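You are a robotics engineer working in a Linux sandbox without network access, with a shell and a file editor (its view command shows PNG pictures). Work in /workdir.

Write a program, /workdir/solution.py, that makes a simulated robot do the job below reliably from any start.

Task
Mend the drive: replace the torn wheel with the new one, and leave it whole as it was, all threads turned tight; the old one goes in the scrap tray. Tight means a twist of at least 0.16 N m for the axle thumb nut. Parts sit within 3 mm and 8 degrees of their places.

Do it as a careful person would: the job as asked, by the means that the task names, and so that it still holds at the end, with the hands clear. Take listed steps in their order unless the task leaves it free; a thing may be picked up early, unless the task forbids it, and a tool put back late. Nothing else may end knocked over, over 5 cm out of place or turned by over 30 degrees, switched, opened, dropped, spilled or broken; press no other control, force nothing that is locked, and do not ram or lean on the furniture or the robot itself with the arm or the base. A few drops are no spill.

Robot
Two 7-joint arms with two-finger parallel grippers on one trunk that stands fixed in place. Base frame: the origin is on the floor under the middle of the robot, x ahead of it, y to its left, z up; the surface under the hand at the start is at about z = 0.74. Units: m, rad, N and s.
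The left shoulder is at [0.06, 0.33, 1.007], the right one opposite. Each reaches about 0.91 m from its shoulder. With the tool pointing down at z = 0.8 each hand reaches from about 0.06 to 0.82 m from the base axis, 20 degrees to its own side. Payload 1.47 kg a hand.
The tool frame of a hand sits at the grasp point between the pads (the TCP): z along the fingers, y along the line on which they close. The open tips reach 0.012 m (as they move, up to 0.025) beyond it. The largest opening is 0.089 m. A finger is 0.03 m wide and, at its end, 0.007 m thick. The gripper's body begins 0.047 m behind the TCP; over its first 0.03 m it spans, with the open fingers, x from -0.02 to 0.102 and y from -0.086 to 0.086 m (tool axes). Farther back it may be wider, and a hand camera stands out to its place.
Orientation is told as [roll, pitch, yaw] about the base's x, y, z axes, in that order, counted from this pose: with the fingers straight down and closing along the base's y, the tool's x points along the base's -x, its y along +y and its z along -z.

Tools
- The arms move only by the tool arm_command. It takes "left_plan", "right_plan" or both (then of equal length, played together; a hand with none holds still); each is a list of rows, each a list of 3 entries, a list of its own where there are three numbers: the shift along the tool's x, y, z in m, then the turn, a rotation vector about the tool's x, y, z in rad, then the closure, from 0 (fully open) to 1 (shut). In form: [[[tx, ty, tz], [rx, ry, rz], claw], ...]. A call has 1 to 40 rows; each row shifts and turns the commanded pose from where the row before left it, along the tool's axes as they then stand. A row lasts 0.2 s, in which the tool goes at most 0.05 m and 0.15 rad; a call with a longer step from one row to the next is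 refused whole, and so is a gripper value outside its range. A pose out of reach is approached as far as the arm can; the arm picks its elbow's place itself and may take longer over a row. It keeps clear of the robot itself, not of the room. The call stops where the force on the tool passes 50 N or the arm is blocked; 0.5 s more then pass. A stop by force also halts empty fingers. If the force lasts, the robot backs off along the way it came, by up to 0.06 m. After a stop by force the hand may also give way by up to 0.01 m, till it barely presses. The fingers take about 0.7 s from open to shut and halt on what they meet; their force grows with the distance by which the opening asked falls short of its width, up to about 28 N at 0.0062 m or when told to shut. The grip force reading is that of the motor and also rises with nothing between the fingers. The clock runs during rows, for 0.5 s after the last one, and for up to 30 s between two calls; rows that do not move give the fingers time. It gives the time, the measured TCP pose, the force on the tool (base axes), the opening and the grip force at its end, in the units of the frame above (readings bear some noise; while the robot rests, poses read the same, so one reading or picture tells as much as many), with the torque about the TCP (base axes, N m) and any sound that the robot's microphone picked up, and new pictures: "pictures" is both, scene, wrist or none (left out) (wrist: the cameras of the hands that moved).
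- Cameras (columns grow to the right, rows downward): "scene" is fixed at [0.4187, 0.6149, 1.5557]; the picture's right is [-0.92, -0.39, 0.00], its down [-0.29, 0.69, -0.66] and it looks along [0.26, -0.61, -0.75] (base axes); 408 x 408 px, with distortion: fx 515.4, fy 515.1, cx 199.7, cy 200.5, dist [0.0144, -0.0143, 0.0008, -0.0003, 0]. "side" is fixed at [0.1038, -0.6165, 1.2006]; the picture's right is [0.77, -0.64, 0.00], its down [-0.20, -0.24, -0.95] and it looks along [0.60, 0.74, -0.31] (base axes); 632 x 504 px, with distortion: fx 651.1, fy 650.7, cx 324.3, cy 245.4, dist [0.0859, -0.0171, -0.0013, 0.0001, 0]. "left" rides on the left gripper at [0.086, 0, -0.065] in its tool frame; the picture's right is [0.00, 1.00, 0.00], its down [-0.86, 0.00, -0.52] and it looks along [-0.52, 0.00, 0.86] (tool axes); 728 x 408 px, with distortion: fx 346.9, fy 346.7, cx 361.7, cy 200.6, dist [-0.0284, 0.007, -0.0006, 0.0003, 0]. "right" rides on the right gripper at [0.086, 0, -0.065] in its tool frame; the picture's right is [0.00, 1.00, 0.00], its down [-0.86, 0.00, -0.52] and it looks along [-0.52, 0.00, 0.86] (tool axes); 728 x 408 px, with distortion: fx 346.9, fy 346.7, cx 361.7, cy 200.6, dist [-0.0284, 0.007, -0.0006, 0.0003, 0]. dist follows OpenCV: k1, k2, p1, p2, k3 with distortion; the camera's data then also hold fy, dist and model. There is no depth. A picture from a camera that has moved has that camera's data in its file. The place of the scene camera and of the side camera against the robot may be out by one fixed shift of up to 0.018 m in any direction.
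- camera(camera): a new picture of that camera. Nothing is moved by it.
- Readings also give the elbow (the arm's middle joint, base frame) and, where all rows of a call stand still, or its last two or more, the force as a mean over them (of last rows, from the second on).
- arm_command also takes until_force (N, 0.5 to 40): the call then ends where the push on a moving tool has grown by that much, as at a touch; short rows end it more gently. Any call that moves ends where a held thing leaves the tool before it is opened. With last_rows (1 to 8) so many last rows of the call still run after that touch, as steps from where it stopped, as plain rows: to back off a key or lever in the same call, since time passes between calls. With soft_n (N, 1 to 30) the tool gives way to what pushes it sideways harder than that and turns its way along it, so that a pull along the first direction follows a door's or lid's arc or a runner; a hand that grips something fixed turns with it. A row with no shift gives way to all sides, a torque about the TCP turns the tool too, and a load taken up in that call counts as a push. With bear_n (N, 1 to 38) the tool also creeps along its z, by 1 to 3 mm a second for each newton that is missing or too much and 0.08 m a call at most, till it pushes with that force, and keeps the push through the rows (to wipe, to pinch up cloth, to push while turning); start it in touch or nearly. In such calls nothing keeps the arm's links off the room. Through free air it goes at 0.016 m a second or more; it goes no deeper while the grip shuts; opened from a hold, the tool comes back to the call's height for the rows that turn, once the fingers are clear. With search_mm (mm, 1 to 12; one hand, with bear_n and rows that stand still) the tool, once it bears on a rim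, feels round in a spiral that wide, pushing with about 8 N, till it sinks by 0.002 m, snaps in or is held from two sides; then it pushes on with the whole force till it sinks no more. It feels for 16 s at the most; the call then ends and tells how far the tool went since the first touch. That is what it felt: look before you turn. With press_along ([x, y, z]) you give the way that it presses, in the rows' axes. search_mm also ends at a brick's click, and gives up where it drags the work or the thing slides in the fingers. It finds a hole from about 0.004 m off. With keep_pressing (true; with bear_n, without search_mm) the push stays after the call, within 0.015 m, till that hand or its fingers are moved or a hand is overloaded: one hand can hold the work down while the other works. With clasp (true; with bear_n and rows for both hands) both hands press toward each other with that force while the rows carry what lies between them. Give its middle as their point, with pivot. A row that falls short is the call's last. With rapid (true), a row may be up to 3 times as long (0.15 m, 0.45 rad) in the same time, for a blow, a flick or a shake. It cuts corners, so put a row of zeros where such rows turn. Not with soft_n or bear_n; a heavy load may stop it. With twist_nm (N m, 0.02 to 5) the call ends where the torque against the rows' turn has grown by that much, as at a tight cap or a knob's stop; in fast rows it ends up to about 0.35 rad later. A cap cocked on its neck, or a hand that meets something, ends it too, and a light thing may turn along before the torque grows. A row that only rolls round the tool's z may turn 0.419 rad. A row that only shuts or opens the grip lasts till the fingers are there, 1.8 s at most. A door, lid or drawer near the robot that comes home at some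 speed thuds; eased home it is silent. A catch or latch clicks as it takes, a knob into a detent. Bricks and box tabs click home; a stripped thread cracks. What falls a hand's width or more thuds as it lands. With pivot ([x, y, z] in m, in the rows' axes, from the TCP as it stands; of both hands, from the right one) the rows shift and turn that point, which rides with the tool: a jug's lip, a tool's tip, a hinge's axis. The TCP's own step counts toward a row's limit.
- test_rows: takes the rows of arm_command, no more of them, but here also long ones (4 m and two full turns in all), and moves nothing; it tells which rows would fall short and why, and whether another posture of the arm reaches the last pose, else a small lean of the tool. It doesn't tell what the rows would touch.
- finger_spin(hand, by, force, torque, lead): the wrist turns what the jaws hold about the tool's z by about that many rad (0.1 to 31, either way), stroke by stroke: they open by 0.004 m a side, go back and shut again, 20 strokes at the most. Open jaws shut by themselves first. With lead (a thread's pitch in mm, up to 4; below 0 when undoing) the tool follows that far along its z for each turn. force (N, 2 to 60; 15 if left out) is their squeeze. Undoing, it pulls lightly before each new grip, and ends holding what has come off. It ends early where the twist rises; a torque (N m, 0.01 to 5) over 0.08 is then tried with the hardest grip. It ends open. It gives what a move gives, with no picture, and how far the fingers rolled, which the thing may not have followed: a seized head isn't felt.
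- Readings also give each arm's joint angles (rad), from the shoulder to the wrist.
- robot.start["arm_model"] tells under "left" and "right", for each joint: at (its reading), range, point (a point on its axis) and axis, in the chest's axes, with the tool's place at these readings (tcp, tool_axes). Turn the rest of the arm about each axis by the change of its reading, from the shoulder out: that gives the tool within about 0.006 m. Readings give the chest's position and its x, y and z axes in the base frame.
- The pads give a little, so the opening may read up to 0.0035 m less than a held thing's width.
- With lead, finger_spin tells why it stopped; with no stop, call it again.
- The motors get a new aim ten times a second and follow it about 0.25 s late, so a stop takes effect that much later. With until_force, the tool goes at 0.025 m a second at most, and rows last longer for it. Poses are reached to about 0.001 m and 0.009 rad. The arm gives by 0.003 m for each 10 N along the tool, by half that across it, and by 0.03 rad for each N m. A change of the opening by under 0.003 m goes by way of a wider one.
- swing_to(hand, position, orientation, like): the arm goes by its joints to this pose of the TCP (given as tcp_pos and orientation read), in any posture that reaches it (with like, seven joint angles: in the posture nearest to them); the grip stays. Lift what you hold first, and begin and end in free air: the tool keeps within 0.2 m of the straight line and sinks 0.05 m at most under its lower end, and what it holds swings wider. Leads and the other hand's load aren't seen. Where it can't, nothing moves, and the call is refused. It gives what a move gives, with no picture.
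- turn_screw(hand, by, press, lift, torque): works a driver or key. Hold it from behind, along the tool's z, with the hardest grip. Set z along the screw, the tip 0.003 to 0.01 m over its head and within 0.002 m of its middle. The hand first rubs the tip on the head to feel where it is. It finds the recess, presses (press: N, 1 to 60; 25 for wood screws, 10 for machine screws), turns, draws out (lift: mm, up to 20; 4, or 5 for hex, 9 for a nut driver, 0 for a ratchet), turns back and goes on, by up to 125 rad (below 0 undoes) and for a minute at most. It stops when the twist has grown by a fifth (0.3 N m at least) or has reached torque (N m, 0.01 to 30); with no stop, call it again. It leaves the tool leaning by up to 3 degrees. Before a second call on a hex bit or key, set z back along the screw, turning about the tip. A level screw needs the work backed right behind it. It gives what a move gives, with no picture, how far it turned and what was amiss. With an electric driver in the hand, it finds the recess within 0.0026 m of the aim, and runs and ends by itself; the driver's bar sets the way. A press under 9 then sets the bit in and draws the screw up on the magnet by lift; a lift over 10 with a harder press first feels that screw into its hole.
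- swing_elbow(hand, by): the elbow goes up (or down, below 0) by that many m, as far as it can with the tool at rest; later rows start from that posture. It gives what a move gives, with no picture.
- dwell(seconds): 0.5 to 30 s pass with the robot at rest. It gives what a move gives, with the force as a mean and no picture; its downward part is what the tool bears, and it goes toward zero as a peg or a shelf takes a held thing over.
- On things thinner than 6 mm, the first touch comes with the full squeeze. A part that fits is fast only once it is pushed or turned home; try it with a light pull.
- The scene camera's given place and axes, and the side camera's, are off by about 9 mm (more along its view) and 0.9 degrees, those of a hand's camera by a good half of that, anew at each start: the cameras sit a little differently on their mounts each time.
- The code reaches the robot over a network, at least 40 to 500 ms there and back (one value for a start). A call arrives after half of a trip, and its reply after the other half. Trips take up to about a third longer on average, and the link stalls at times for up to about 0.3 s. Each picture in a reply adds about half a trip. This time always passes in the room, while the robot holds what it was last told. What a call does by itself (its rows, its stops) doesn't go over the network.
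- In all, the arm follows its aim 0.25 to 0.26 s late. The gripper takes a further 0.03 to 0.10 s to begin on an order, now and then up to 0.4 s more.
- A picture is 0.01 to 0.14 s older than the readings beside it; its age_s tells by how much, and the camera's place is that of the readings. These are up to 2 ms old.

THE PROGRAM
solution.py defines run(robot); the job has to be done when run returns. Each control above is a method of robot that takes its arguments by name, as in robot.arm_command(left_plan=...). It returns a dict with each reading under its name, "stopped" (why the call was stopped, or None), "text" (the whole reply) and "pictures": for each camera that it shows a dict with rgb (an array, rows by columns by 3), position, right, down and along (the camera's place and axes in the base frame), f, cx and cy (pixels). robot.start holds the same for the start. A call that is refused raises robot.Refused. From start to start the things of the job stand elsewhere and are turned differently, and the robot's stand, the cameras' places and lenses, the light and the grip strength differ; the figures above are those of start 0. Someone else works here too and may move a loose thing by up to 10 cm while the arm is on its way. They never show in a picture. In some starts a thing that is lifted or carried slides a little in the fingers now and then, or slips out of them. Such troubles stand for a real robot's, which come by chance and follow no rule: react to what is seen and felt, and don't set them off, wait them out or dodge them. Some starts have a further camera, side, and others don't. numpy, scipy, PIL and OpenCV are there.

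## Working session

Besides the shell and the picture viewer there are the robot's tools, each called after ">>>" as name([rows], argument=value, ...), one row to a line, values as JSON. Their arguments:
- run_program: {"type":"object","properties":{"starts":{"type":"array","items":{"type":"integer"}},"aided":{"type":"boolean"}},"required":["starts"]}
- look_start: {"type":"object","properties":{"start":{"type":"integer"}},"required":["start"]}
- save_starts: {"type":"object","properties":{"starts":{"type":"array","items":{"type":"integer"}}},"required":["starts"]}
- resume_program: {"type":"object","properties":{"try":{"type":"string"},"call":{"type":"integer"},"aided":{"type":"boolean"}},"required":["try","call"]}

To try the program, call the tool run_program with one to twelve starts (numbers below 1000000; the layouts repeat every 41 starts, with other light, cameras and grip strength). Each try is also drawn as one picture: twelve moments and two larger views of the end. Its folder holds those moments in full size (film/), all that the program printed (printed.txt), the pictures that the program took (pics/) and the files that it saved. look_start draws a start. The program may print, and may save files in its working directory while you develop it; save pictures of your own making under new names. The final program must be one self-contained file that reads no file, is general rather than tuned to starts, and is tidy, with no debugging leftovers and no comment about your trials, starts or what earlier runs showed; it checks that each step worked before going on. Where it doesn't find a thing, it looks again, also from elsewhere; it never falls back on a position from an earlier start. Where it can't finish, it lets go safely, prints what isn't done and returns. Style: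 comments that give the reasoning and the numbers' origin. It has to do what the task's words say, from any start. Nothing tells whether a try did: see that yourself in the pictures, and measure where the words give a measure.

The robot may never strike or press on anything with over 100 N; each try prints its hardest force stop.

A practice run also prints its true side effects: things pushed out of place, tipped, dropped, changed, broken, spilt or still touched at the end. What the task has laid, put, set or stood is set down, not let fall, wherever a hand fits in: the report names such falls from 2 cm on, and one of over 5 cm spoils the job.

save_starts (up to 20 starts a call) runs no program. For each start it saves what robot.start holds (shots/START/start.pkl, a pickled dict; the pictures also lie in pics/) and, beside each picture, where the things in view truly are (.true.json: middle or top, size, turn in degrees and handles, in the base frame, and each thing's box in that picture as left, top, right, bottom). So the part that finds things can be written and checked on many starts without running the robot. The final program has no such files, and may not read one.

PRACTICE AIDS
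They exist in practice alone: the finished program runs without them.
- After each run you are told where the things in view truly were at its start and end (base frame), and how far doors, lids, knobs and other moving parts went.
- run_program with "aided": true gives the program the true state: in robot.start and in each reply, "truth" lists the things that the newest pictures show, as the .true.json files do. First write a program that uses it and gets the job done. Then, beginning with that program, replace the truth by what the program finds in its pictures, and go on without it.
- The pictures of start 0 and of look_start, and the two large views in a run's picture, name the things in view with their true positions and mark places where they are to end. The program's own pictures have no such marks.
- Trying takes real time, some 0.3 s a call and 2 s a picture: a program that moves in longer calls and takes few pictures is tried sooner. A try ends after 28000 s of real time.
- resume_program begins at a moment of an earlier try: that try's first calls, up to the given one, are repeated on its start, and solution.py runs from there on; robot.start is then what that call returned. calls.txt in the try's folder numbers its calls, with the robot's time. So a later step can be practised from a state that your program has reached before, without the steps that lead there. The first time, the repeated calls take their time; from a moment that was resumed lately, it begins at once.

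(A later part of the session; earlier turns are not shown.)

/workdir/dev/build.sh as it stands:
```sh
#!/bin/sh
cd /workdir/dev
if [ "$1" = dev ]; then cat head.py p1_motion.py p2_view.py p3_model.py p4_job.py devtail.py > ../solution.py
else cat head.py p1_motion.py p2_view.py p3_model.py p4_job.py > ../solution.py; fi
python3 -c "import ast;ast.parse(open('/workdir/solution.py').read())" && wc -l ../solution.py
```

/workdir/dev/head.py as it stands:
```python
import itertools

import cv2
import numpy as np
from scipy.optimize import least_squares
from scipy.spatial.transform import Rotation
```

```bash
cd /workdir && cat > dev/lg.sh <<'E'
#!/bin/sh
# compact log view: lg.sh run from to
sed -e 's/left_plan=/L/; s/right_plan=/R/; s/ pictures=wrist/ pic/; s/the force on the tool changed by as much as was asked/TOUCH/' /workdir/runs/$1/calls_log.txt | awk -v a=${2:-0} -v b=${3:-9999} '{ if ($1 ~ /^[0-9]+$/) n=$1+0; if (n>=a && n<=b) print }' | cut -c1-${4:-230}
E
chmod +x dev/lg.sh; grep "#" runs/012_start0/calls_log.txt | cut -c1-200; dev/lg.sh 012_start0 38 110
```

```text
      # axle [0.5656 0.0199 0.838 ] -29.958296981113843 err [ 0.6 -0.1  0. ] yaw 0.0 truth [0.565, 0.02, 0.809] tilt 0 [array([ 5.5275, -1.5485,  2.4959, -5.4394, -1.5912,  3.4988]), array([ 1.6908,  
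      # PRINT Done: find the drive.
      # recognise new wheel True [0.89, 0.96] [ 0.7548 -0.1748  0.74  ] err [ 0.8 -0.8  0. ] yaw 0.1 truth [0.754, -0.174, 0.757] tilt 0
      # recognise scrap tray True [0.85] [0.6151 0.1937 0.74  ] err [3.1 0.7 0.5] yaw 0.5 truth [0.612, 0.193, 0.752] tilt 0
      # PRINT Done: find the new wheel and the scrap tray.
      # recognise nut True [0.95] [0.5655 0.0198 0.838 ] err [ 0.5 -0.2  0. ] yaw 0.0 truth [0.565, 0.02, 0.846] tilt 0
      # recognise nut True [0.98] [0.5654 0.0198 0.8379] err [ 0.4 -0.2 -0.1] yaw 0.0 truth [0.565, 0.02, 0.846] tilt 0
      # recognise nut True [0.95] [0.5654 0.0199 0.8416] err [ 0.4 -0.1 -0.4] yaw 0.0 truth [0.565, 0.02, 0.85] tilt 0
      # recognise nut True [0.93] [0.5655 0.02   0.8446] err [ 0.4  0.  -0.4] yaw 0.0 truth [0.565, 0.02, 0.853] tilt 0
      # hold nut [0.88] [ -0.024   -0.3719 -27.7944] tilt 0.8 err [ 0.1 -0.4 -0.2] yaw 0.0 truth [0.498, -0.1, 0.9] tilt 0
      # recognise nut True [0.86] [ 0.5002 -0.1009  0.74  ] err [ 0.2  0.1 -0. ] yaw 0.0 truth [0.5, -0.101, 0.748] tilt 0
      # PRINT Done: take the nut off.
      # recognise disc True [0.98] [0.5656 0.0199 0.8254] err [ 0.6 -0.1 -0.6] yaw 0.0 truth [0.565, 0.02, 0.832] tilt 0
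      # recognise disc True [0.99] [0.5656 0.0201 0.8258] err [ 0.6  0.1 -0.2] yaw 0.0 truth [0.565, 0.02, 0.832] tilt 0
      # PRINT Trying again: the disc slipped out of the fingers.
      # recognise disc True [1.0] [0.5657 0.0199 0.8256] err [ 0.7 -0.1 -0.4] yaw 0.0 truth [0.565, 0.02, 0.832] tilt 0
      # recognise disc True [1.0] [0.5657 0.02   0.8257] err [ 0.7 -0.  -0.3] yaw 0.0 truth [0.565, 0.02, 0.832] tilt 0
      # recognise disc True [1.0] [0.5658 0.0201 0.8257] err [ 0.8  0.  -0.3] yaw 0.0 truth [0.565, 0.02, 0.832] tilt 0
      # hold disc [0.92] [  0.7981  -0.5845 -27.1871] tilt 0.8 err [ 1.5 -0.6 -0.9] yaw 0.0 truth [0.459, 0.12, 0.899] tilt 0
      # recognise disc True [0.9] [0.4599 0.1215 0.74  ] err [-0.1 -0.5 -0. ] yaw 0.0 truth [0.46, 0.122, 0.746] tilt 0
      # PRINT Done: take the disc off.
      # recognise torn wheel True [0.95] [0.5655 0.0199 0.7919] err [ 0.5 -0.1 -0.1] yaw 0.1 truth [0.565, 0.02, 0.809] tilt 0
      # recognise torn wheel True [0.86] [0.5653 0.02   0.7919] err [ 0.3  0.  -0.1] yaw 0.0 truth [0.565, 0.02, 0.809] tilt 0
      # PRINT Trying again: the torn wheel slipped out of the fingers.
      # recognise torn wheel True [0.95] [0.5654 0.0198 0.7917] err [ 0.3 -0.3 -0.3] yaw 0.1 truth [0.565, 0.02, 0.809] tilt 0
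      # recognise torn wheel True [0.95] [0.5655 0.0199 0.7921] err [ 0.5 -0.1  0.1] yaw 0.1 truth [0.565, 0.02, 0.809] tilt 0
      # recognise torn wheel True [0.87] [0.5653 0.0198 0.7918] err [ 0.2 -0.2 -0.2] yaw 0.1 truth [0.565, 0.02, 0.809] tilt 0
      # hold torn wheel [0.67, 0.67, 0.67, 0.12, 0.26] [ -0.9551  -0.5618 -51.5032] tilt 0.5 err [ 0.3 -0.4 -0.1] yaw 0.6 truth [0.616, 0.195, 0.885] tilt 1
      # recognise scrap tray True [1.0] [0.6126 0.1925 0.7398] err [ 0.6 -0.5  0.3] yaw 0.1 truth [0.612, 0.193, 0.752] tilt 0
      # recognise torn wheel True [0.78] [0.615 0.192 0.744] err [ 0.  -0.9  0. ] yaw 0.4 truth [0.615, 0.193, 0.761] tilt 0
      # PRINT Done: put the torn wheel in the scrap tray.
      # recognise new wheel True [0.96] [ 0.7541 -0.1743  0.74  ] err [ 0.1 -0.3  0. ] yaw 0.1 truth [0.754, -0.174, 0.757] tilt 0
      # recognise new wheel True [0.87] [ 0.7538 -0.1741  0.74  ] err [-0.2 -0.1 -0. ] yaw 0.2 truth [0.754, -0.174, 0.757] tilt 0
      # hold new wheel [0.75] [ -0.5956   0.8061 -46.8109] tilt 1.2 err [-0.7  0.3 -0.3] yaw -0.4 truth [0.566, 0.019, 0.892] tilt 0
      # hold new wheel [0.74] [ -0.9551   0.5852 -46.8097] tilt 0.8 err [-0.5  0.5 -0.1] yaw 0.3 truth [0.566, 0.02, 0.874] tilt 1
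      # hold new wheel [0.72] [ -1.232    0.5658 -46.6041] tilt 0.7 err [-0.2  0.4  0.1] yaw 0.4 truth [0.565, 0.02, 0.809] tilt 0
      # recognise new wheel True [0.94] [0.5653 0.0201 0.7915] err [ 0.2  0.2 -0.5] yaw 0.3 truth [0.565, 0.02, 0.809] tilt 0
      # PRINT Done: put the new wheel on.
      # recognise disc True [0.9] [0.4601 0.1216 0.7399] err [ 0.1 -0.5 -0.1] yaw 0.0 truth [0.46, 0.122, 0.746] tilt 0
      # recognise disc True [1.0] [0.4599 0.1216 0.7398] err [-0.1 -0.4 -0.2] yaw 0.0 truth [0.46, 0.122, 0.746] tilt 0
      # hold disc [0.86] [  1.0793  -0.5138 -25.2001] tilt 0.2 err [ 0.8 -0.6 -0.4] yaw 0.0 truth [0.567, 0.02, 0.9] tilt 0
      # hold disc [0.86] [  1.2016  -0.3539 -25.5374] tilt 0.5 err [ 1.5 -0.7 -0.9] yaw 0.0 truth [0.564, 0.021, 0.864] tilt 0
      # hold disc [0.86] [  0.8906  -0.3758 -25.3579] tilt 0.6 err [ 0.8 -0.6 -0.6] yaw 0.0 truth [0.565, 0.02, 0.832] tilt 0
      # recognise disc True [0.98] [0.5657 0.0194 0.8256] err [ 0.7 -0.6 -0.4] yaw 0.0 truth [0.565, 0.02, 0.832] tilt 0
      # PRINT Done: put the disc on.
      # recognise nut True [0.89] [ 0.5002 -0.1009  0.74  ] err [ 0.2  0.1 -0. ] yaw 0.0 truth [0.5, -0.101, 0.748] tilt 0
      # recognise nut True [0.99] [ 0.4999 -0.1012  0.7399] err [-0.1 -0.2 -0.1] yaw 0.0 truth [0.5, -0.101, 0.748] tilt 0
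      # hold nut [0.95] [  1.3267  -0.4945 -26.9539] tilt 0.7 err [ 0.6 -0.6 -0.3] yaw 0.0 truth [0.566, 0.019, 0.902] tilt 1
      # hold nut [0.94] [  1.9053  -0.5031 -27.5148] tilt 1.4 err [ 1.2 -0.2 -0.5] yaw 0.0 truth [0.565, 0.02, 0.865] tilt 2
      # hold nut [0.86] [  1.8917  -0.399  -26.9017] tilt 2.1 err [ 0.9  0.  -0.9] yaw 0.0 truth [0.565, 0.02, 0.854] tilt 0
      # recognise nut True [1.0] [0.5656 0.0199 0.8446] err [ 0.6 -0.1 -0.4] yaw 0.0 truth [0.565, 0.02, 0.853] tilt 0
      # PRINT Done: put the nut on.
      # recognise nut True [1.0] [0.5656 0.02   0.8444] err [ 0.6 -0.  -0.6] yaw 0.0 truth [0.565, 0.02, 0.853] tilt 0
      # recognise nut True [0.96] [0.5655 0.0198 0.8441] err [ 0.5 -0.2 -0.9] yaw 0.0 truth [0.565, 0.02, 0.853] tilt 0
      # recognise nut True [0.99] [0.5656 0.02   0.841 ] err [ 0.6 -0.   0. ] yaw 0.0 truth [0.565, 0.02, 0.849] tilt 0
      # recognise nut True [0.92] [0.5656 0.0199 0.8378] err [ 0.6 -0.1 -0.2] yaw 0.0 truth [0.565, 0.02, 0.846] tilt 0
      # PRINT Done: turn the nut tight.
38 153.2 take/unscrew/spin finger_spin by=-31.0 force=15 torque=0.5 lead=-1.25 [0.5646, 0.0206, 0.8682] [0.005, 0.0, -0.858] F [-0.5, 0.3, 0.1] Tz 0.0 w 0.0479 j237 0.531 -0.367 2.704 {'fingers rolled': -17.977, 'strokes': 6} | 
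39 154.3 follow_nut/confirm/look  L1 pic [0.5646, 0.0206, 0.8682] [0.005, 0.0, -0.858] F [-0.7, -0.9, -0.1] Tz -0.01 w 0.0479 j237 0.531 -0.367 2.704  | 
      # recognise nut True [0.95] [0.5654 0.0199 0.8416] err [ 0.4 -0.1 -0.4] yaw 0.0 truth [0.565, 0.02, 0.85] tilt 0
40 155.9 follow_nut/settle/move  L3 [0.5661, 0.0198, 0.8684] [0.005, 0.0, -0.858] F [0.8, 0.5, -0.1] Tz 0.03 w 0.0479 j237 0.536 -0.365 2.702  | 
41 157.4 follow_nut/settle/move  L3 [0.5656, 0.0206, 0.8683] [-0.002, 0.002, -0.859] F [-0.7, 0.3, 0.4] Tz -0.02 w 0.0479 j237 0.536 -0.363 2.697  | 
42 158.8 follow_nut/settle/move  L3 [0.565, 0.0193, 0.8684] [-0.002, 0.002, -0.859] F [-0.4, -0.2, 0.2] Tz 0.01 w 0.0479 j237 0.536 -0.363 2.698  | 
43 233.7 take/unscrew/spin finger_spin by=-31.0 force=15 torque=0.5 lead=-1.25 [0.5652, 0.0198, 0.8737] [0.009, 0.007, -0.501] F [0.5, -0.8, -0.3] Tz 0.03 w 0.0471 j237 0.531 -0.353 3.072 {'fingers rolled': -16.057, 'strokes': 6} 
44 234.7 follow_nut/confirm/look  L1 pic [0.5652, 0.0198, 0.8737] [0.009, 0.007, -0.501] F [-0.4, 0.5, 0.7] Tz 0.03 w 0.0471 j237 0.531 -0.353 3.072  | 
      # recognise nut True [0.93] [0.5655 0.02   0.8446] err [ 0.4  0.  -0.4] yaw 0.0 truth [0.565, 0.02, 0.853] tilt 0
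45 236.3 follow_nut/settle/move  L3 [0.5653, 0.0198, 0.8717] [0.004, 0.0, -0.501] F [0.7, -0.1, -0.2] Tz 0.01 w 0.0471 j237 0.527 -0.349 3.067  | 
46 267.2 take/unscrew/spin finger_spin by=-31.0 force=15 torque=0.5 lead=-1.25 [0.5649, 0.0202, 0.8782] [0.002, -0.002, -0.845] F [-0.6, -0.5, -0.5] Tz -0.03 w 0.0307 j237 0.506 -0.281 2.749 {'fingers rolled': -5.934, 'strokes': 3
47 268.5 take_off/take/work_fingers  L2 [0.5649, 0.0202, 0.8781] [0.002, -0.002, -0.845] F [-0.1, 0.2, -1.1] Tz -0.04 w 0.0307 j237 0.506 -0.281 2.749  | 
48 269.4 take/lift/feel  L1 until_force=10 [0.5652, 0.0193, 0.8821] [0.004, -0.002, -0.845] F [0.4, 0.1, -0.4] Tz 0.0 w 0.0307 j237 0.503 -0.281 2.751  | 
49 271.1 lift/rise/move  L4 [0.5658, 0.0202, 0.92] [0.002, -0.002, -0.845] F [-0.4, 0.4, -0.3] Tz 0.0 w 0.0307 j237 0.466 -0.29 2.759  | 
50 279.4 carry/travel/move  L37 [0.498, -0.1001, 0.9195] [0.002, -0.005, 0.698] F [-0.6, 0.5, -0.5] Tz 0.04 w 0.0307 j237 0.586 0.525 -1.485  | 
51 280.4 _mh/measure_hold/look  L1 pic [0.4979, -0.1001, 0.9196] [0.002, -0.005, 0.7] F [0.6, -0.1, -0.2] Tz 0.01 w 0.0307 j237 0.586 0.525 -1.484  | 
      # hold nut [0.88] [ -0.024   -0.3719 -27.7944] tilt 0.8 err [ 0.1 -0.4 -0.2] yaw 0.0 truth [0.498, -0.1, 0.9] tilt 0
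52 283.0 take_off/set_down/move  L8 [0.5001, -0.0987, 0.8029] [-0.005, 0.012, 0.7] F [0.7, -0.2, -0.6] Tz 0.0 w 0.0307 j237 0.73 0.478 -1.45  | 
53 286.1 take_off/set_down/feel  L11 until_force=3 [0.5, -0.1001, 0.7674] [-0.005, 0.012, 0.691] F [-0.4, 0.9, 0.3] Tz 0.0 w 0.0307 j237 0.792 0.456 -1.442 {'stopped in row 11 (left hand)': "TOUCH; the commanded pose now lies on t
54 287.5 set_down/release/work_fingers  L2 [0.5, -0.1, 0.7674] [-0.005, 0.012, 0.691] F [0.4, -0.9, 0.0] Tz 0.03 w 0.047 j237 0.792 0.456 -1.442  | 
55 290.3 release/rise/move  L10 [0.5006, -0.0993, 0.9209] [-0.005, 0.012, 0.691] F [0.1, -0.5, -0.5] Tz -0.01 w 0.047 j237 0.592 0.538 -1.506  | 
56 292.0 _run_code/take_off/work_fingers  L2 [0.5008, -0.0993, 0.9208] [-0.005, 0.012, 0.691] F [-0.6, -0.2, 0.2] Tz -0.01 w 0.0889 j237 0.592 0.538 -1.506  | 
57 293.0 take_off/confirm/look  L1 pic [0.5008, -0.0993, 0.9208] [-0.005, 0.012, 0.691] F [0.6, 0.9, 0.2] Tz -0.03 w 0.0889 j237 0.592 0.538 -1.506  | 
      # recognise nut True [0.86] [ 0.5002 -0.1009  0.74  ] err [ 0.2  0.1 -0. ] yaw 0.0 truth [0.5, -0.101, 0.748] tilt 0
      # PRINT Done: take the nut off.
58 296.1 lookouts/travel/move  L10 [0.4587, 0.0391, 1.0009] [0.0, 0.001, -0.023] F [0.6, -0.3, -0.2] Tz 0.02 w 0.0889 j237 0.079 0.675 -2.498  | 
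59 297.1 free_place/lookouts/look  L1 pic [0.4588, 0.0392, 1.0008] [0.0, 0.003, -0.023] F [-0.2, -0.8, -0.6] Tz 0.0 w 0.0889 j237 0.079 0.675 -2.496  | 
60 299.5 approach/travel/move  L7 [0.5656, 0.0203, 0.9203] [-0.004, -0.001, 0.002] F [0.1, -0.6, 0.1] Tz 0.0 w 0.0889 j237 0.517 0.586 -2.402  | 
61 300.5 approach/confirm/look  L1 pic [0.5655, 0.0203, 0.9204] [-0.004, -0.001, 0.002] F [0.7, 1.0, 0.0] Tz -0.01 w 0.0889 j237 0.517 0.586 -2.402  | 
      # recognise disc True [0.98] [0.5656 0.0199 0.8254] err [ 0.6 -0.1 -0.6] yaw 0.0 truth [0.565, 0.02, 0.832] tilt 0
62 302.2 approach/travel/move  L3 [0.5658, 0.0201, 0.9193] [0.005, 0.002, 0.003] F [0.1, 0.0, 0.1] Tz 0.0 w 0.0621 j237 0.524 0.585 -2.398  | 
63 304.0 approach/travel/move  L5 [0.5664, 0.0199, 0.8728] [-0.001, 0.0, -0.005] F [0.0, -1.1, 0.1] Tz 0.02 w 0.0621 j237 0.574 0.567 -2.386  | 
64 305.1 approach/confirm/look  L1 pic [0.5664, 0.0199, 0.8731] [-0.001, 0.0, -0.005] F [-0.3, -0.1, 0.4] Tz -0.02 w 0.0621 j237 0.574 0.567 -2.386  | 
      # recognise disc True [0.99] [0.5656 0.0201 0.8258] err [ 0.6  0.1 -0.2] yaw 0.0 truth [0.565, 0.02, 0.832] tilt 0
65 306.8 approach/settle/move  L3 [0.5651, 0.0194, 0.873] [0.003, 0.003, 0.002] F [1.2, -0.3, -0.9] Tz 0.0 w 0.0621 j237 0.574 0.565 -2.377  | 
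66 308.2 approach/settle/move  L3 [0.5656, 0.0207, 0.873] [0.003, 0.003, 0.002] F [-0.3, 0.4, 0.0] Tz 0.02 w 0.0621 j237 0.574 0.565 -2.379  | 
67 309.6 approach/settle/move  L3 [0.5662, 0.0198, 0.8742] [0.003, 0.003, 0.002] F [0.7, -0.9, -0.1] Tz -0.01 w 0.0621 j237 0.576 0.565 -2.379  | 
68 311.6 take/approach/feel  L6 until_force=6 [0.5658, 0.0196, 0.8508] [0.003, 0.003, 0.002] F [-0.7, -0.5, -0.3] Tz -0.02 w 0.0621 j237 0.606 0.552 -2.365  | 
69 313.6 take_off/take/work_fingers  L2 [0.5656, 0.0198, 0.8507] [0.002, 0.003, 0.002] F [-1.8, 3.1, 1.2] Tz 0.04 w 0.046 j237 0.604 0.553 -2.365  | 
70 317.0 take/lift/feel  L8 until_force=10 [0.5657, 0.0198, 0.8807] [-0.002, 0.002, 0.002] F [0.5, 0.1, 0.2] Tz -0.01 w 0.0 j237 0.564 0.572 -2.382 {'stopped in row 8 (left hand)': 'the held thing left the tool; the commanded pose
      # PRINT Trying again: the disc slipped out of the fingers.
71 318.6 take_off/rise/move  L4 [0.5654, 0.0206, 0.9199] [-0.002, 0.002, 0.002] F [0.0, -0.1, 0.5] Tz -0.02 w 0.0 j237 0.52 0.59 -2.402  | 
72 320.4 take_off/search/work_fingers  L2 [0.5655, 0.0206, 0.9196] [-0.002, 0.002, 0.002] F [0.7, 1.1, -0.5] Tz 0.03 w 0.0887 j237 0.52 0.59 -2.402  | 
73 321.5 take_off/search/look  L1 pic [0.5655, 0.0206, 0.9196] [-0.002, 0.002, 0.002] F [-0.1, -0.3, -0.3] Tz -0.01 w 0.0887 j237 0.52 0.59 -2.402  | 
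      # recognise disc True [1.0] [0.5657 0.0199 0.8256] err [ 0.7 -0.1 -0.4] yaw 0.0 truth [0.565, 0.02, 0.832] tilt 0
74 323.9 lookouts/travel/move  L7 [0.46, 0.0401, 0.9992] [-0.002, -0.001, -0.032] F [-0.5, -0.4, -0.2] Tz 0.0 w 0.0887 j237 0.077 0.691 -2.506  | 
75 324.9 free_place/lookouts/look  L1 pic [0.4602, 0.04, 0.9994] [-0.002, -0.001, -0.032] F [-0.1, 0.2, -0.4] Tz 0.0 w 0.0887 j237 0.077 0.689 -2.506  | 
76 327.4 approach/travel/move  L7 [0.5652, 0.0208, 0.921] [0.0, 0.002, 0.004] F [0.3, -0.8, -0.4] Tz 0.01 w 0.0887 j237 0.522 0.6 -2.396  | 
77 328.4 approach/confirm/look  L1 pic [0.5651, 0.0208, 0.9211] [0.0, 0.002, 0.004] F [0.4, 0.6, -0.1] Tz -0.03 w 0.0887 j237 0.52 0.6 -2.395  | 
      # recognise disc True [1.0] [0.5657 0.02   0.8257] err [ 0.7 -0.  -0.3] yaw 0.0 truth [0.565, 0.02, 0.832] tilt 0
78 330.1 approach/travel/move  L3 [0.5669, 0.0191, 0.92] [0.0, 0.002, 0.004] F [-0.1, -0.2, 0.6] Tz -0.02 w 0.0617 j237 0.529 0.597 -2.393  | 
79 331.9 approach/travel/move  L5 [0.5645, 0.0218, 0.8733] [0.002, 0.004, -0.004] F [0.0, 0.2, -0.4] Tz -0.01 w 0.0617 j237 0.571 0.579 -2.381  | 
80 332.9 approach/confirm/look  L1 pic [0.5646, 0.0218, 0.8735] [0.002, 0.004, -0.004] F [0.7, 0.7, -0.6] Tz 0.0 w 0.0617 j237 0.571 0.579 -2.381  | 
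      # recognise disc True [1.0] [0.5658 0.0201 0.8257] err [ 0.8  0.  -0.3] yaw 0.0 truth [0.565, 0.02, 0.832] tilt 0
81 334.5 approach/settle/move  L3 [0.5674, 0.0191, 0.8736] [0.002, 0.003, 0.005] F [0.3, 0.1, -0.6] Tz 0.01 w 0.0617 j237 0.583 0.576 -2.37  | 
82 335.9 approach/settle/move  L3 [0.5658, 0.0199, 0.8725] [0.002, 0.003, 0.005] F [-0.1, 0.2, 1.0] Tz 0.01 w 0.0617 j237 0.579 0.576 -2.368  | 
83 337.4 approach/settle/move  L3 [0.566, 0.0198, 0.8734] [0.001, 0.004, -0.003] F [-0.2, 0.3, -0.4] Tz -0.02 w 0.0617 j237 0.579 0.578 -2.377  | 
84 339.4 take/approach/feel  L6 until_force=6 [0.5654, 0.0195, 0.8518] [0.001, 0.004, -0.003] F [0.1, 0.3, 0.7] Tz -0.01 w 0.0617 j237 0.607 0.565 -2.365  | 
85 341.4 take_off/take/work_fingers  L2 [0.5655, 0.0197, 0.8521] [0.007, 0.005, -0.003] F [-1.6, 2.3, 1.2] Tz -0.02 w 0.0459 j237 0.609 0.564 -2.361  | 
86 343.9 take/lift/feel  L8 until_force=10 [0.5659, 0.0186, 0.8802] [0.006, 0.004, -0.003] F [-0.2, -0.5, -0.1] Tz -0.02 w 0.0459 j237 0.574 0.581 -2.377  | 
87 345.5 lift/rise/move  L4 [0.5661, 0.0186, 0.9203] [0.006, 0.004, -0.003] F [-0.7, 0.8, -1.2] Tz 0.01 w 0.0459 j237 0.532 0.6 -2.396  | 
88 347.7 carry/travel/move  L7 [0.4598, 0.1198, 0.9192] [0.004, 0.007, 0.175] F [0.5, 0.2, -0.2] Tz -0.01 w 0.0459 j237 0.002 0.637 -2.485  | 
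89 348.8 _mh/measure_hold/look  L1 pic [0.4598, 0.1197, 0.9193] [0.004, 0.007, 0.175] F [0.3, 0.2, -1.1] Tz -0.04 w 0.0459 j237 0.002 0.637 -2.485  | 
      # hold disc [0.92] [  0.7981  -0.5845 -27.1871] tilt 0.8 err [ 1.5 -0.6 -0.9] yaw 0.0 truth [0.459, 0.12, 0.899] tilt 0
90 351.5 take_off/set_down/move  L8 [0.4577, 0.1186, 0.8028] [0.004, 0.007, 0.173] F [-0.4, 1.0, -0.5] Tz 0.0 w 0.0459 j237 0.255 0.583 -2.313  | 
91 354.5 take_off/set_down/feel  L11 until_force=3 [0.46, 0.1217, 0.7661] [0.012, 0.009, 0.173] F [-0.4, 0.9, -1.1] Tz 0.02 w 0.0456 j237 0.358 0.52 -2.244 {'stopped in row 11 (left hand)': "TOUCH; the commanded pose now lies on t
92 356.0 set_down/release/work_fingers  L2 [0.46, 0.1217, 0.7661] [0.012, 0.009, 0.173] F [-0.6, -0.4, 0.0] Tz -0.03 w 0.0619 j237 0.358 0.52 -2.244  | 
93 358.8 release/rise/move  L10 [0.4612, 0.1217, 0.9204] [0.012, 0.011, 0.166] F [0.2, -0.1, 0.5] Tz 0.01 w 0.0619 j237 0.007 0.634 -2.489  | 
94 360.4 _run_code/take_off/work_fingers  L2 [0.4612, 0.1217, 0.9203] [0.012, 0.011, 0.166] F [0.5, 0.3, -0.1] Tz 0.0 w 0.089 j237 0.007 0.634 -2.489  | 
95 361.4 take_off/confirm/look  L1 pic [0.4612, 0.1217, 0.9203] [0.012, 0.011, 0.166] F [-0.1, -1.5, 1.3] Tz 0.0 w 0.089 j237 0.007 0.634 -2.489  | 
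      # recognise disc True [0.9] [0.4599 0.1215 0.74  ] err [-0.1 -0.5 -0. ] yaw 0.0 truth [0.46, 0.122, 0.746] tilt 0
      # PRINT Done: take the disc off.
96 363.9 approach/travel/move  L7 [0.5668, 0.0196, 0.9201] [0.003, 0.0, 0.003] F [-0.5, 1.2, 0.1] Tz 0.06 w 0.089 j237 0.532 0.611 -2.388  | 
97 364.9 approach/confirm/look  L1 pic [0.5667, 0.0197, 0.9203] [0.003, -0.002, 0.003] F [-0.6, 0.6, 0.3] Tz 0.0 w 0.089 j237 0.531 0.611 -2.388  | 
      # recognise torn wheel True [0.95] [0.5655 0.0199 0.7919] err [ 0.5 -0.1 -0.1] yaw 0.1 truth [0.565, 0.02, 0.809] tilt 0
98 366.6 approach/travel/move  L3 [0.5645, 0.021, 0.9192] [-0.005, -0.003, 0.004] F [-0.1, 0.2, -1.0] Tz 0.04 w 0.0469 j237 0.518 0.616 -2.391  | 
99 368.4 approach/travel/move  L5 [0.5639, 0.019, 0.8633] [-0.004, 0.0, -0.005] F [-0.8, -0.6, 0.0] Tz 0.01 w 0.0469 j237 0.586 0.59 -2.365  | 
100 369.4 approach/confirm/look  L1 pic [0.5639, 0.019, 0.8635] [-0.004, 0.0, -0.005] F [0.1, -0.4, 0.2] Tz -0.02 w 0.0469 j237 0.586 0.59 -2.365  | 
      # recognise torn wheel True [0.86] [0.5653 0.02   0.7919] err [ 0.3  0.  -0.1] yaw 0.0 truth [0.565, 0.02, 0.809] tilt 0
101 371.1 approach/settle/move  L3 [0.5648, 0.0207, 0.8624] [0.0, -0.009, 0.004] F [-0.3, 0.8, -0.1] Tz 0.01 w 0.0469 j237 0.583 0.585 -2.354  | 
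102 372.5 approach/settle/move  L3 [0.5653, 0.0196, 0.8626] [0.0, -0.009, 0.004] F [-0.3, 0.6, -0.3] Tz 0.01 w 0.0469 j237 0.586 0.583 -2.353  | 
103 374.6 take/approach/feel  L6 until_force=6 [0.5649, 0.021, 0.8389] [-0.003, -0.001, -0.004] F [-0.3, -0.2, -0.3] Tz 0.03 w 0.0469 j237 0.621 0.572 -2.354  | 
104 376.0 scrap/take/work_fingers  L2 [0.5648, 0.0206, 0.8393] [-0.003, -0.001, -0.004] F [-0.7, -0.7, 0.2] Tz -0.01 w 0.03 j237 0.62 0.574 -2.354  | 
105 379.8 take/lift/feel  L16 until_force=10 [0.5651, 0.0205, 0.8912] [0.002, 0.002, -0.003] F [-0.1, 0.0, -0.4] Tz -0.03 w 0.0001 j237 0.559 0.604 -2.381 {'stopped in row 15 (left hand)': 'the held thing left the tool; the comman
      # PRINT Trying again: the torn wheel slipped out of the fingers.
106 381.4 scrap/rise/move  L4 [0.5661, 0.0199, 0.9193] [0.002, 0.0, -0.003] F [0.1, 0.6, 0.5] Tz -0.01 w 0.0001 j237 0.532 0.616 -2.395  | 
107 383.2 scrap/search/work_fingers  L2 [0.5662, 0.02, 0.9191] [0.002, 0.002, -0.003] F [-0.4, 0.1, -0.9] Tz 0.0 w 0.0891 j237 0.532 0.616 -2.395  | 
108 384.2 scrap/search/look  L1 pic [0.5662, 0.02, 0.9191] [0.002, 0.002, -0.003] F [0.6, -0.7, -0.5] Tz 0.01 w 0.0891 j237 0.532 0.616 -2.395  | 
      # recognise torn wheel True [0.95] [0.5654 0.0198 0.7917] err [ 0.3 -0.3 -0.3] yaw 0.1 truth [0.565, 0.02, 0.809] tilt 0
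109 385.8 approach/travel/move  L3 [0.565, 0.0196, 0.9202] [0.005, -0.007, -0.004] F [0.1, 0.0, 0.4] Tz -0.01 w 0.0891 j237 0.524 0.614 -2.388  | 
110 386.8 approach/confirm/look  L1 pic [0.565, 0.0195, 0.9202] [0.005, -0.007, -0.004] F [0.0, 0.0, 0.0] Tz 0.02 w 0.0891 j237 0.525 0.614 -2.388  | 
      # recognise torn wheel True [0.95] [0.5655 0.0199 0.7921] err [ 0.5 -0.1  0.1] yaw 0.1 truth [0.565, 0.02, 0.809] tilt 0
```

View /workdir/runs/012_start0/film.png

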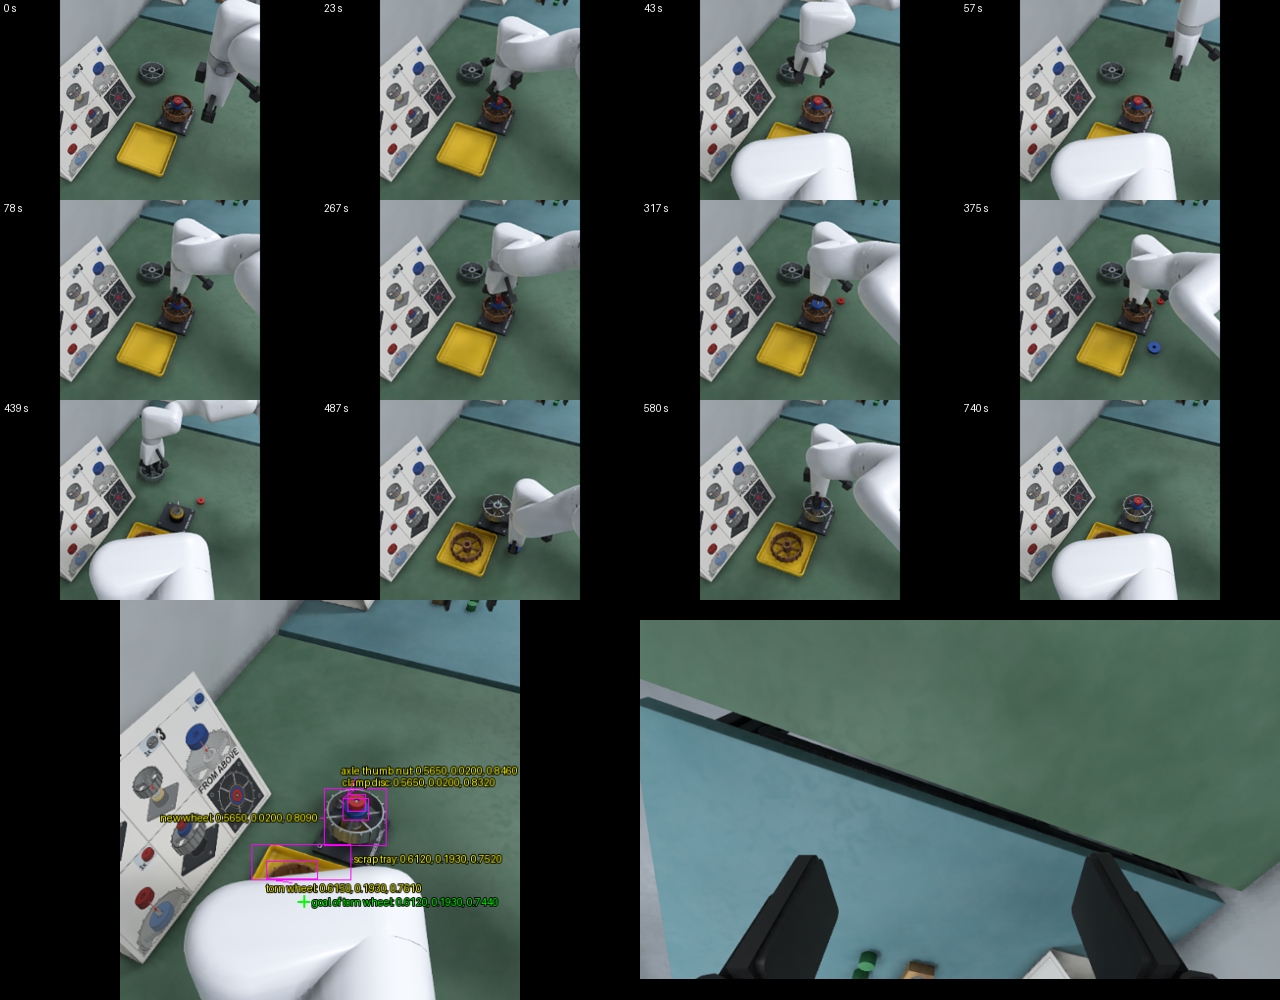

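```bash
cd /workdir; dev/lg.sh 012_start0 143 165 200; dev/lg.sh 012_start0 195 222 330;  dev/lg.sh 012_start0 0 8 200
```

```text
143 451.2 slip_on/settle/move  R3 [0.5664, 0.0191, 0.9043] [-0.009, 0.012, -0.009] F [-0.1, 0.2, -1.4] Tz 0.0 w 0.03 j237 0.571 0.244 -2.445  | 
144 452.7 slip_on/settle/move  R3 [0.5671, 0.0205, 0.9037] [-0.017, 0.007, 0.0] F [0.4, 0.3, -1.4] Tz -0.03 w 0.03 j237 0.578 0.243 -2.445  | 
145 454.1 slip_on/sink/feel  R3 until_force=4 [0.5675, 0.0205, 0.8944] [-0.009, 0.011, 0.0] F [0.0, 0.1, -0.9] Tz 0.02 w 0.03 j237 0.585 0.244 -2.449  | 
146 455.9 slip_on/sink/feel  R5 until_force=4 [0.5662, 0.0185, 0.8746] [-0.011, 0.012, -0.009] F [-0.5, 0.5, -0.5] Tz 0.01 w 0.03 j237 0.599 0.243 -2.438  | 
147 457.7 slip_on/sink/feel  R5 until_force=4 [0.5665, 0.0205, 0.8541] [-0.014, 0.007, -0.007] F [-2.2, 0.2, -1.4] Tz 0.01 w 0.03 j237 0.625 0.239 -2.426  | 
148 459.9 slip_on/sink/feel  R5 until_force=4 [0.5665, 0.0204, 0.8387] [-0.012, 0.007, 0.002] F [-1.5, 0.1, -0.2] Tz -0.03 w 0.03 j237 0.644 0.239 -2.431 {'stopped in row 5 (right hand)': "TOUCH; the 
149 460.9 _mh/measure_hold/look  R1 pic [0.5664, 0.0203, 0.8387] [-0.01, 0.007, 0.002] F [-1.2, 2.0, 0.4] Tz -0.03 w 0.03 j237 0.644 0.241 -2.433  | 
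      # hold new wheel [0.72] [ -1.232    0.5658 -46.6041] tilt 0.7 err [-0.2  0.4  0.1] yaw 0.4 truth [0.565, 0.02, 0.809] tilt 0
150 462.6 slip_on/release/work_fingers  R2 [0.5673, 0.0196, 0.839] [-0.01, 0.007, 0.002] F [-0.5, -0.1, 0.4] Tz 0.02 w 0.0467 j237 0.646 0.241 -2.435  | 
151 464.8 release/rise/move  R7 [0.5672, 0.0196, 0.9185] [-0.01, 0.007, 0.002] F [0.9, 0.1, 1.1] Tz -0.02 w 0.0467 j237 0.562 0.265 -2.449  | 
152 466.4 _run_code/put_on/work_fingers  R2 [0.5669, 0.0196, 0.9194] [-0.01, 0.007, 0.002] F [0.0, 0.2, 0.0] Tz -0.02 w 0.0888 j237 0.562 0.265 -2.449  | 
153 467.4 put_on/confirm/look  R1 pic [0.5669, 0.0196, 0.9194] [-0.01, 0.007, 0.002] F [-0.4, 0.3, 0.2] Tz 0.03 w 0.0888 j237 0.562 0.265 -2.449  | 
      # recognise new wheel True [0.94] [0.5653 0.0201 0.7915] err [ 0.2  0.2 -0.5] yaw 0.3 truth [0.565, 0.02, 0.809] tilt 0
      # PRINT Done: put the new wheel on.
154 472.5 use/retire/move  R20 [0.4991, -0.5018, 1.0003] [0.003, 0.0, -1.171] F [-0.6, 0.1, 0.1] Tz 0.01 w 0.0888 j237 -0.016 -0.178 -2.344  | 
155 476.4 approach/travel/move  L15 [0.459, 0.1213, 0.9189] [0.0, 0.0, 0.136] F [-0.6, 0.5, -0.6] Tz -0.01 w 0.0887 j237 -0.01 0.571 -2.529  | 
156 477.4 approach/confirm/look  L1 pic [0.459, 0.1215, 0.919] [0.0, 0.0, 0.136] F [0.2, -0.6, -0.9] Tz 0.03 w 0.0887 j237 -0.01 0.571 -2.529  | 
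      # recognise disc True [0.9] [0.4601 0.1216 0.7399] err [ 0.1 -0.5 -0.1] yaw 0.0 truth [0.46, 0.122, 0.746] tilt 0
157 479.1 approach/travel/move  L3 [0.4598, 0.122, 0.92] [0.01, -0.007, 0.094] F [-0.7, 0.2, -1.2] Tz -0.02 w 0.062 j237 -0.009 0.571 -2.557  | 
158 481.7 approach/travel/move  L9 [0.4603, 0.1193, 0.7882] [0.0, 0.0, 0.094] F [0.4, 0.2, -0.2] Tz -0.04 w 0.062 j237 0.297 0.567 -2.361  | 
159 482.8 approach/confirm/look  L1 pic [0.4603, 0.1194, 0.7884] [0.0, 0.0, 0.094] F [0.6, -0.7, 0.1] Tz 0.02 w 0.062 j237 0.297 0.567 -2.361  | 
      # recognise disc True [1.0] [0.4599 0.1216 0.7398] err [-0.1 -0.4 -0.2] yaw 0.0 truth [0.46, 0.122, 0.746] tilt 0
160 484.4 approach/settle/move  L3 [0.4606, 0.1235, 0.7876] [0.007, 0.002, 0.047] F [0.2, -0.3, 0.7] Tz -0.03 w 0.062 j237 0.298 0.571 -2.405  | 
161 485.8 approach/settle/move  L3 [0.4604, 0.1208, 0.7875] [0.0, 0.0, 0.056] F [-0.8, -0.6, -1.2] Tz -0.01 w 0.062 j237 0.297 0.572 -2.398  | 
162 487.2 approach/settle/move  L3 [0.46, 0.1216, 0.7876] [0.0, -0.002, 0.047] F [-0.3, -0.3, -0.8] Tz -0.02 w 0.062 j237 0.295 0.574 -2.409  | 
163 489.2 take/approach/feel  L6 until_force=6 [0.4592, 0.1214, 0.7646] [0.007, -0.002, 0.046] F [-0.8, 0.0, -0.6] Tz 0.0 w 0.062 j237 0.358 0.531 -2.351  | 
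164 491.1 put_on/take/work_fingers  L2 [0.4591, 0.1215, 0.7646] [0.008, -0.003, 0.046] F [-0.2, -0.5, -0.6] Tz 0.03 w 0.0462 j237 0.358 0.531 -2.349  | 
165 493.9 lift/rise/move  L10 [0.4595, 0.1227, 0.92] [0.007, -0.002, 0.046] F [0.0, 0.9, -1.0] Tz -0.03 w 0.0462 j237 -0.012 0.651 -2.615  | 
195 544.7 slip_on/settle/move  L3 [0.5647, 0.0199, 0.8839] [0.002, 0.016, 0.177] F [-0.7, 0.3, -0.3] Tz 0.07 w 0.0311 j237 0.569 0.579 -2.213  | 
196 545.8 _mh/measure_hold/look  L1 pic [0.5647, 0.0199, 0.884] [0.002, 0.016, 0.177] F [-1.0, -0.8, 0.1] Tz 0.01 w 0.0311 j237 0.569 0.579 -2.213  | 
      # hold nut [0.94] [  1.9053  -0.5031 -27.5148] tilt 1.4 err [ 1.2 -0.2 -0.5] yaw 0.0 truth [0.565, 0.02, 0.865] tilt 2
197 547.4 slip_on/settle/move  L3 [0.5647, 0.0198, 0.8838] [0.01, 0.017, 0.176] F [0.9, -0.5, -0.4] Tz -0.03 w 0.0311 j237 0.574 0.576 -2.21  | 
198 548.8 slip_on/settle/move  L3 [0.564, 0.0192, 0.8847] [0.019, 0.019, 0.167] F [-1.1, -0.3, -0.5] Tz 0.03 w 0.0311 j237 0.578 0.576 -2.213  | 
199 550.2 slip_on/sink/feel  L3 until_force=4 [0.5648, 0.0206, 0.8751] [0.018, 0.028, 0.176] F [1.4, -1.3, 0.3] Tz -0.01 w 0.0311 j237 0.592 0.571 -2.21  | 
200 551.6 slip_on/sink/feel  L2 until_force=4 [0.5645, 0.0199, 0.872] [0.01, 0.016, 0.176] F [1.1, -0.3, 0.1] Tz 0.03 w 0.0311 j237 0.585 0.571 -2.203 {'stopped in row 2 (left hand)': "TOUCH; the commanded pose now lies on the row's line, as far along as the tool got"} | stopped in row 2 (left hand): the force on the tool change
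201 552.6 _mh/measure_hold/look  L1 pic [0.5645, 0.0199, 0.872] [0.01, 0.014, 0.176] F [2.1, -2.4, -1.2] Tz 0.05 w 0.0311 j237 0.585 0.571 -2.203  | 
      # hold nut [0.86] [  1.8917  -0.399  -26.9017] tilt 2.1 err [ 0.9  0.  -0.9] yaw 0.0 truth [0.565, 0.02, 0.854] tilt 0
202 580.4 put_on/slip_on/spin finger_spin by=6.283185307179586 force=15 torque=0.26 lead=1.25 [0.5657, 0.0201, 0.8704] [0.024, 0.016, 0.175] F [0.3, -0.3, 0.7] Tz -0.01 w 0.046 j237 0.6 0.578 -2.192 {'fingers rolled': 6.283, 'strokes': 3} | 
203 582.3 slip_on/rise/move  L5 [0.5653, 0.0186, 0.9202] [0.024, 0.014, 0.175] F [0.1, 0.4, 0.8] Tz -0.01 w 0.046 j237 0.55 0.6 -2.213  | 
204 583.9 _run_code/put_on/work_fingers  L2 [0.5654, 0.0187, 0.92] [0.024, 0.014, 0.169] F [0.2, 0.5, 0.4] Tz -0.02 w 0.0886 j237 0.55 0.602 -2.218  | 
205 584.9 put_on/confirm/look  L1 pic [0.5654, 0.0186, 0.92] [0.024, 0.014, 0.169] F [-0.6, -0.3, -1.1] Tz 0.02 w 0.0886 j237 0.55 0.602 -2.218  | 
      # recognise nut True [1.0] [0.5656 0.0199 0.8446] err [ 0.6 -0.1 -0.4] yaw 0.0 truth [0.565, 0.02, 0.853] tilt 0
      # PRINT Done: put the nut on.
206 586.6 approach/travel/move  L3 [0.5656, 0.0208, 0.9199] [-0.002, 0.009, 0.178] F [-0.2, 0.5, -0.6] Tz 0.0 w 0.0886 j237 0.529 0.609 -2.222  | 
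207 587.6 approach/confirm/look  L1 pic [0.5656, 0.0207, 0.9199] [-0.002, 0.009, 0.178] F [-0.2, -0.2, 0.3] Tz 0.02 w 0.0886 j237 0.531 0.609 -2.222  | 
      # recognise nut True [1.0] [0.5656 0.02   0.8444] err [ 0.6 -0.  -0.6] yaw 0.0 truth [0.565, 0.02, 0.853] tilt 0
208 589.2 approach/travel/move  L3 [0.5658, 0.0201, 0.9201] [0.002, -0.005, 0.178] F [-0.5, -0.7, 0.0] Tz 0.02 w 0.0473 j237 0.525 0.606 -2.213  | 
209 590.9 approach/travel/move  L4 [0.5642, 0.0195, 0.8974] [-0.001, 0.003, 0.17] F [0.1, -0.1, 0.4] Tz -0.01 w 0.0473 j237 0.548 0.6 -2.213  | 
210 591.8 approach/confirm/look  L1 pic [0.5643, 0.0194, 0.8975] [-0.001, 0.003, 0.17] F [0.2, -0.6, -0.3] Tz -0.01 w 0.0473 j237 0.548 0.6 -2.213  | 
      # recognise nut True [0.96] [0.5655 0.0198 0.8441] err [ 0.5 -0.2 -0.9] yaw 0.0 truth [0.565, 0.02, 0.853] tilt 0
211 593.5 approach/settle/move  L3 [0.5661, 0.0203, 0.8965] [0.002, -0.005, 0.178] F [0.2, 0.1, -0.2] Tz -0.02 w 0.0473 j237 0.546 0.595 -2.203  | 
212 594.9 approach/settle/move  L3 [0.5652, 0.0197, 0.8969] [0.0, 0.0, 0.171] F [0.4, -0.6, 0.3] Tz 0.01 w 0.0473 j237 0.548 0.599 -2.211  | 
213 597.2 tighten/approach/feel  L7 until_force=6 [0.5661, 0.0206, 0.871] [0.0, 0.0, 0.173] F [0.7, -0.7, 0.2] Tz 0.03 w 0.0473 j237 0.579 0.585 -2.199  | 
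214 658.9 _run_code/tighten/spin finger_spin by=31.0 force=15 torque=0.26 lead=1.25 [0.5649, 0.0205, 0.8675] [-0.016, 0.0, -0.705] F [1.0, 0.1, -0.3] Tz -0.03 w 0.0465 j237 0.646 0.763 -3.007 {'fingers rolled': 16.581, 'strokes': 6} | 
215 659.9 follow_nut/confirm/look  L1 pic [0.5649, 0.0205, 0.8675] [-0.016, 0.0, -0.705] F [0.0, 0.3, -0.2] Tz -0.01 w 0.0465 j237 0.646 0.763 -3.007  | 
      # recognise nut True [0.99] [0.5656 0.02   0.841 ] err [ 0.6 -0.   0. ] yaw 0.0 truth [0.565, 0.02, 0.849] tilt 0
216 661.5 follow_nut/settle/move  L3 [0.5656, 0.0206, 0.8675] [0.003, 0.0, -0.705] F [-0.9, 0.0, 0.0] Tz -0.01 w 0.0465 j237 0.642 0.756 -2.995  | 
217 663.0 follow_nut/settle/move  L3 [0.5659, 0.0197, 0.8675] [0.003, 0.0, -0.705] F [0.3, 0.6, 0.1] Tz -0.01 w 0.0465 j237 0.646 0.756 -2.995  | 
218 731.1 _run_code/tighten/spin finger_spin by=31.0 force=15 torque=0.26 lead=1.25 [0.5652, 0.0206, 0.8656] [-0.005, -0.005, 1.225] F [0.1, -0.2, -0.2] Tz 0.01 w 0.0461 j237 0.541 0.414 -1.204 {'fingers rolled': 14.399, 'strokes': 7} | the twist at the wrist rose to the torque asked for
219 732.1 follow_nut/confirm/look  L1 pic [0.5652, 0.0206, 0.8656] [-0.005, -0.005, 1.225] F [0.1, -0.1, 0.6] Tz 0.0 w 0.0461 j237 0.541 0.414 -1.204  | 
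      # recognise nut True [0.92] [0.5656 0.0199 0.8378] err [ 0.6 -0.1 -0.2] yaw 0.0 truth [0.565, 0.02, 0.846] tilt 0
220 733.7 follow_nut/settle/move  L3 [0.5657, 0.0198, 0.8646] [0.002, 0.0, 1.225] F [0.2, -0.5, -0.6] Tz 0.0 w 0.0461 j237 0.55 0.415 -1.21  | 
221 735.6 tighten/rise/move  L5 [0.5651, 0.0203, 0.92] [0.0, 0.0, 1.223] F [0.1, 0.3, 0.6] Tz -0.02 w 0.0461 j237 0.487 0.435 -1.23  | 
      # PRINT Done: turn the nut tight.
222 740.2 let_go/retire/move  L19 [0.499, 0.5001, 0.9996] [0.0, -0.002, 1.171] F [0.4, -0.2, -0.3] Tz -0.05 w 0.0461 j237 -0.016 0.04 -2.34  | 
1 2.5 measure_drive/find_drive/retire swing_to [0.5001, 0.5004, 1.0006] [0.002, 0.0, 1.166] F [0.0, -0.6, -0.6] Tz 0.0 w 0.0888 j237 -0.01 -0.129 -2.34  | 
2 5.0 measure_drive/find_drive/retire swing_to [0.5, -0.5003, 1.0002] [0.0, 0.003, -1.169] F [0.3, 0.4, 0.2] Tz 0.03 w 0.089 j237 -0.012 -0.162 -2.34  | 
3 9.9 measure_drive/calibration_views/move  L19 [0.552, 0.0126, 0.9296] [0.002, -0.003, 0.035] F [0.2, -0.2, -0.7] Tz 0.02 w 0.0888 j237 0.435 0.326 -2.435  | 
4 10.9 measure_drive/calibration_views/look  L1 pic [0.552, 0.0129, 0.9297] [0.002, -0.004, 0.037] F [-0.1, 0.1, -0.3] Tz -0.01 w 0.0888 j237 0.435 0.326 -2.435  | 
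5 13.7 measure_drive/calibration_views/move  L9 [0.5668, -0.0458, 0.9459] [0.002, 0.003, 0.721] F [-0.1, 0.0, -0.3] Tz 0.01 w 0.0888 j237 0.597 0.23 -1.712  | 
6 14.7 measure_drive/calibration_views/look  L1 pic [0.5667, -0.0459, 0.9461] [0.002, 0.003, 0.719] F [-1.3, -0.4, -0.4] Tz 0.0 w 0.0888 j237 0.595 0.23 -1.712  | 
7 17.6 measure_drive/calibration_views/move  L9 [0.5004, 0.0404, 0.9157] [-0.002, 0.004, 1.63] F [-0.3, 0.1, -0.3] Tz -0.01 w 0.0888 j237 0.236 0.112 -0.909  | 
8 18.7 measure_drive/calibration_views/look  L1 pic [0.5005, 0.0403, 0.9157] [-0.002, 0.004, 1.63] F [0.1, 0.3, -0.6] Tz 0.02 w 0.0888 j237 0.237 0.112 -0.909  | 
```

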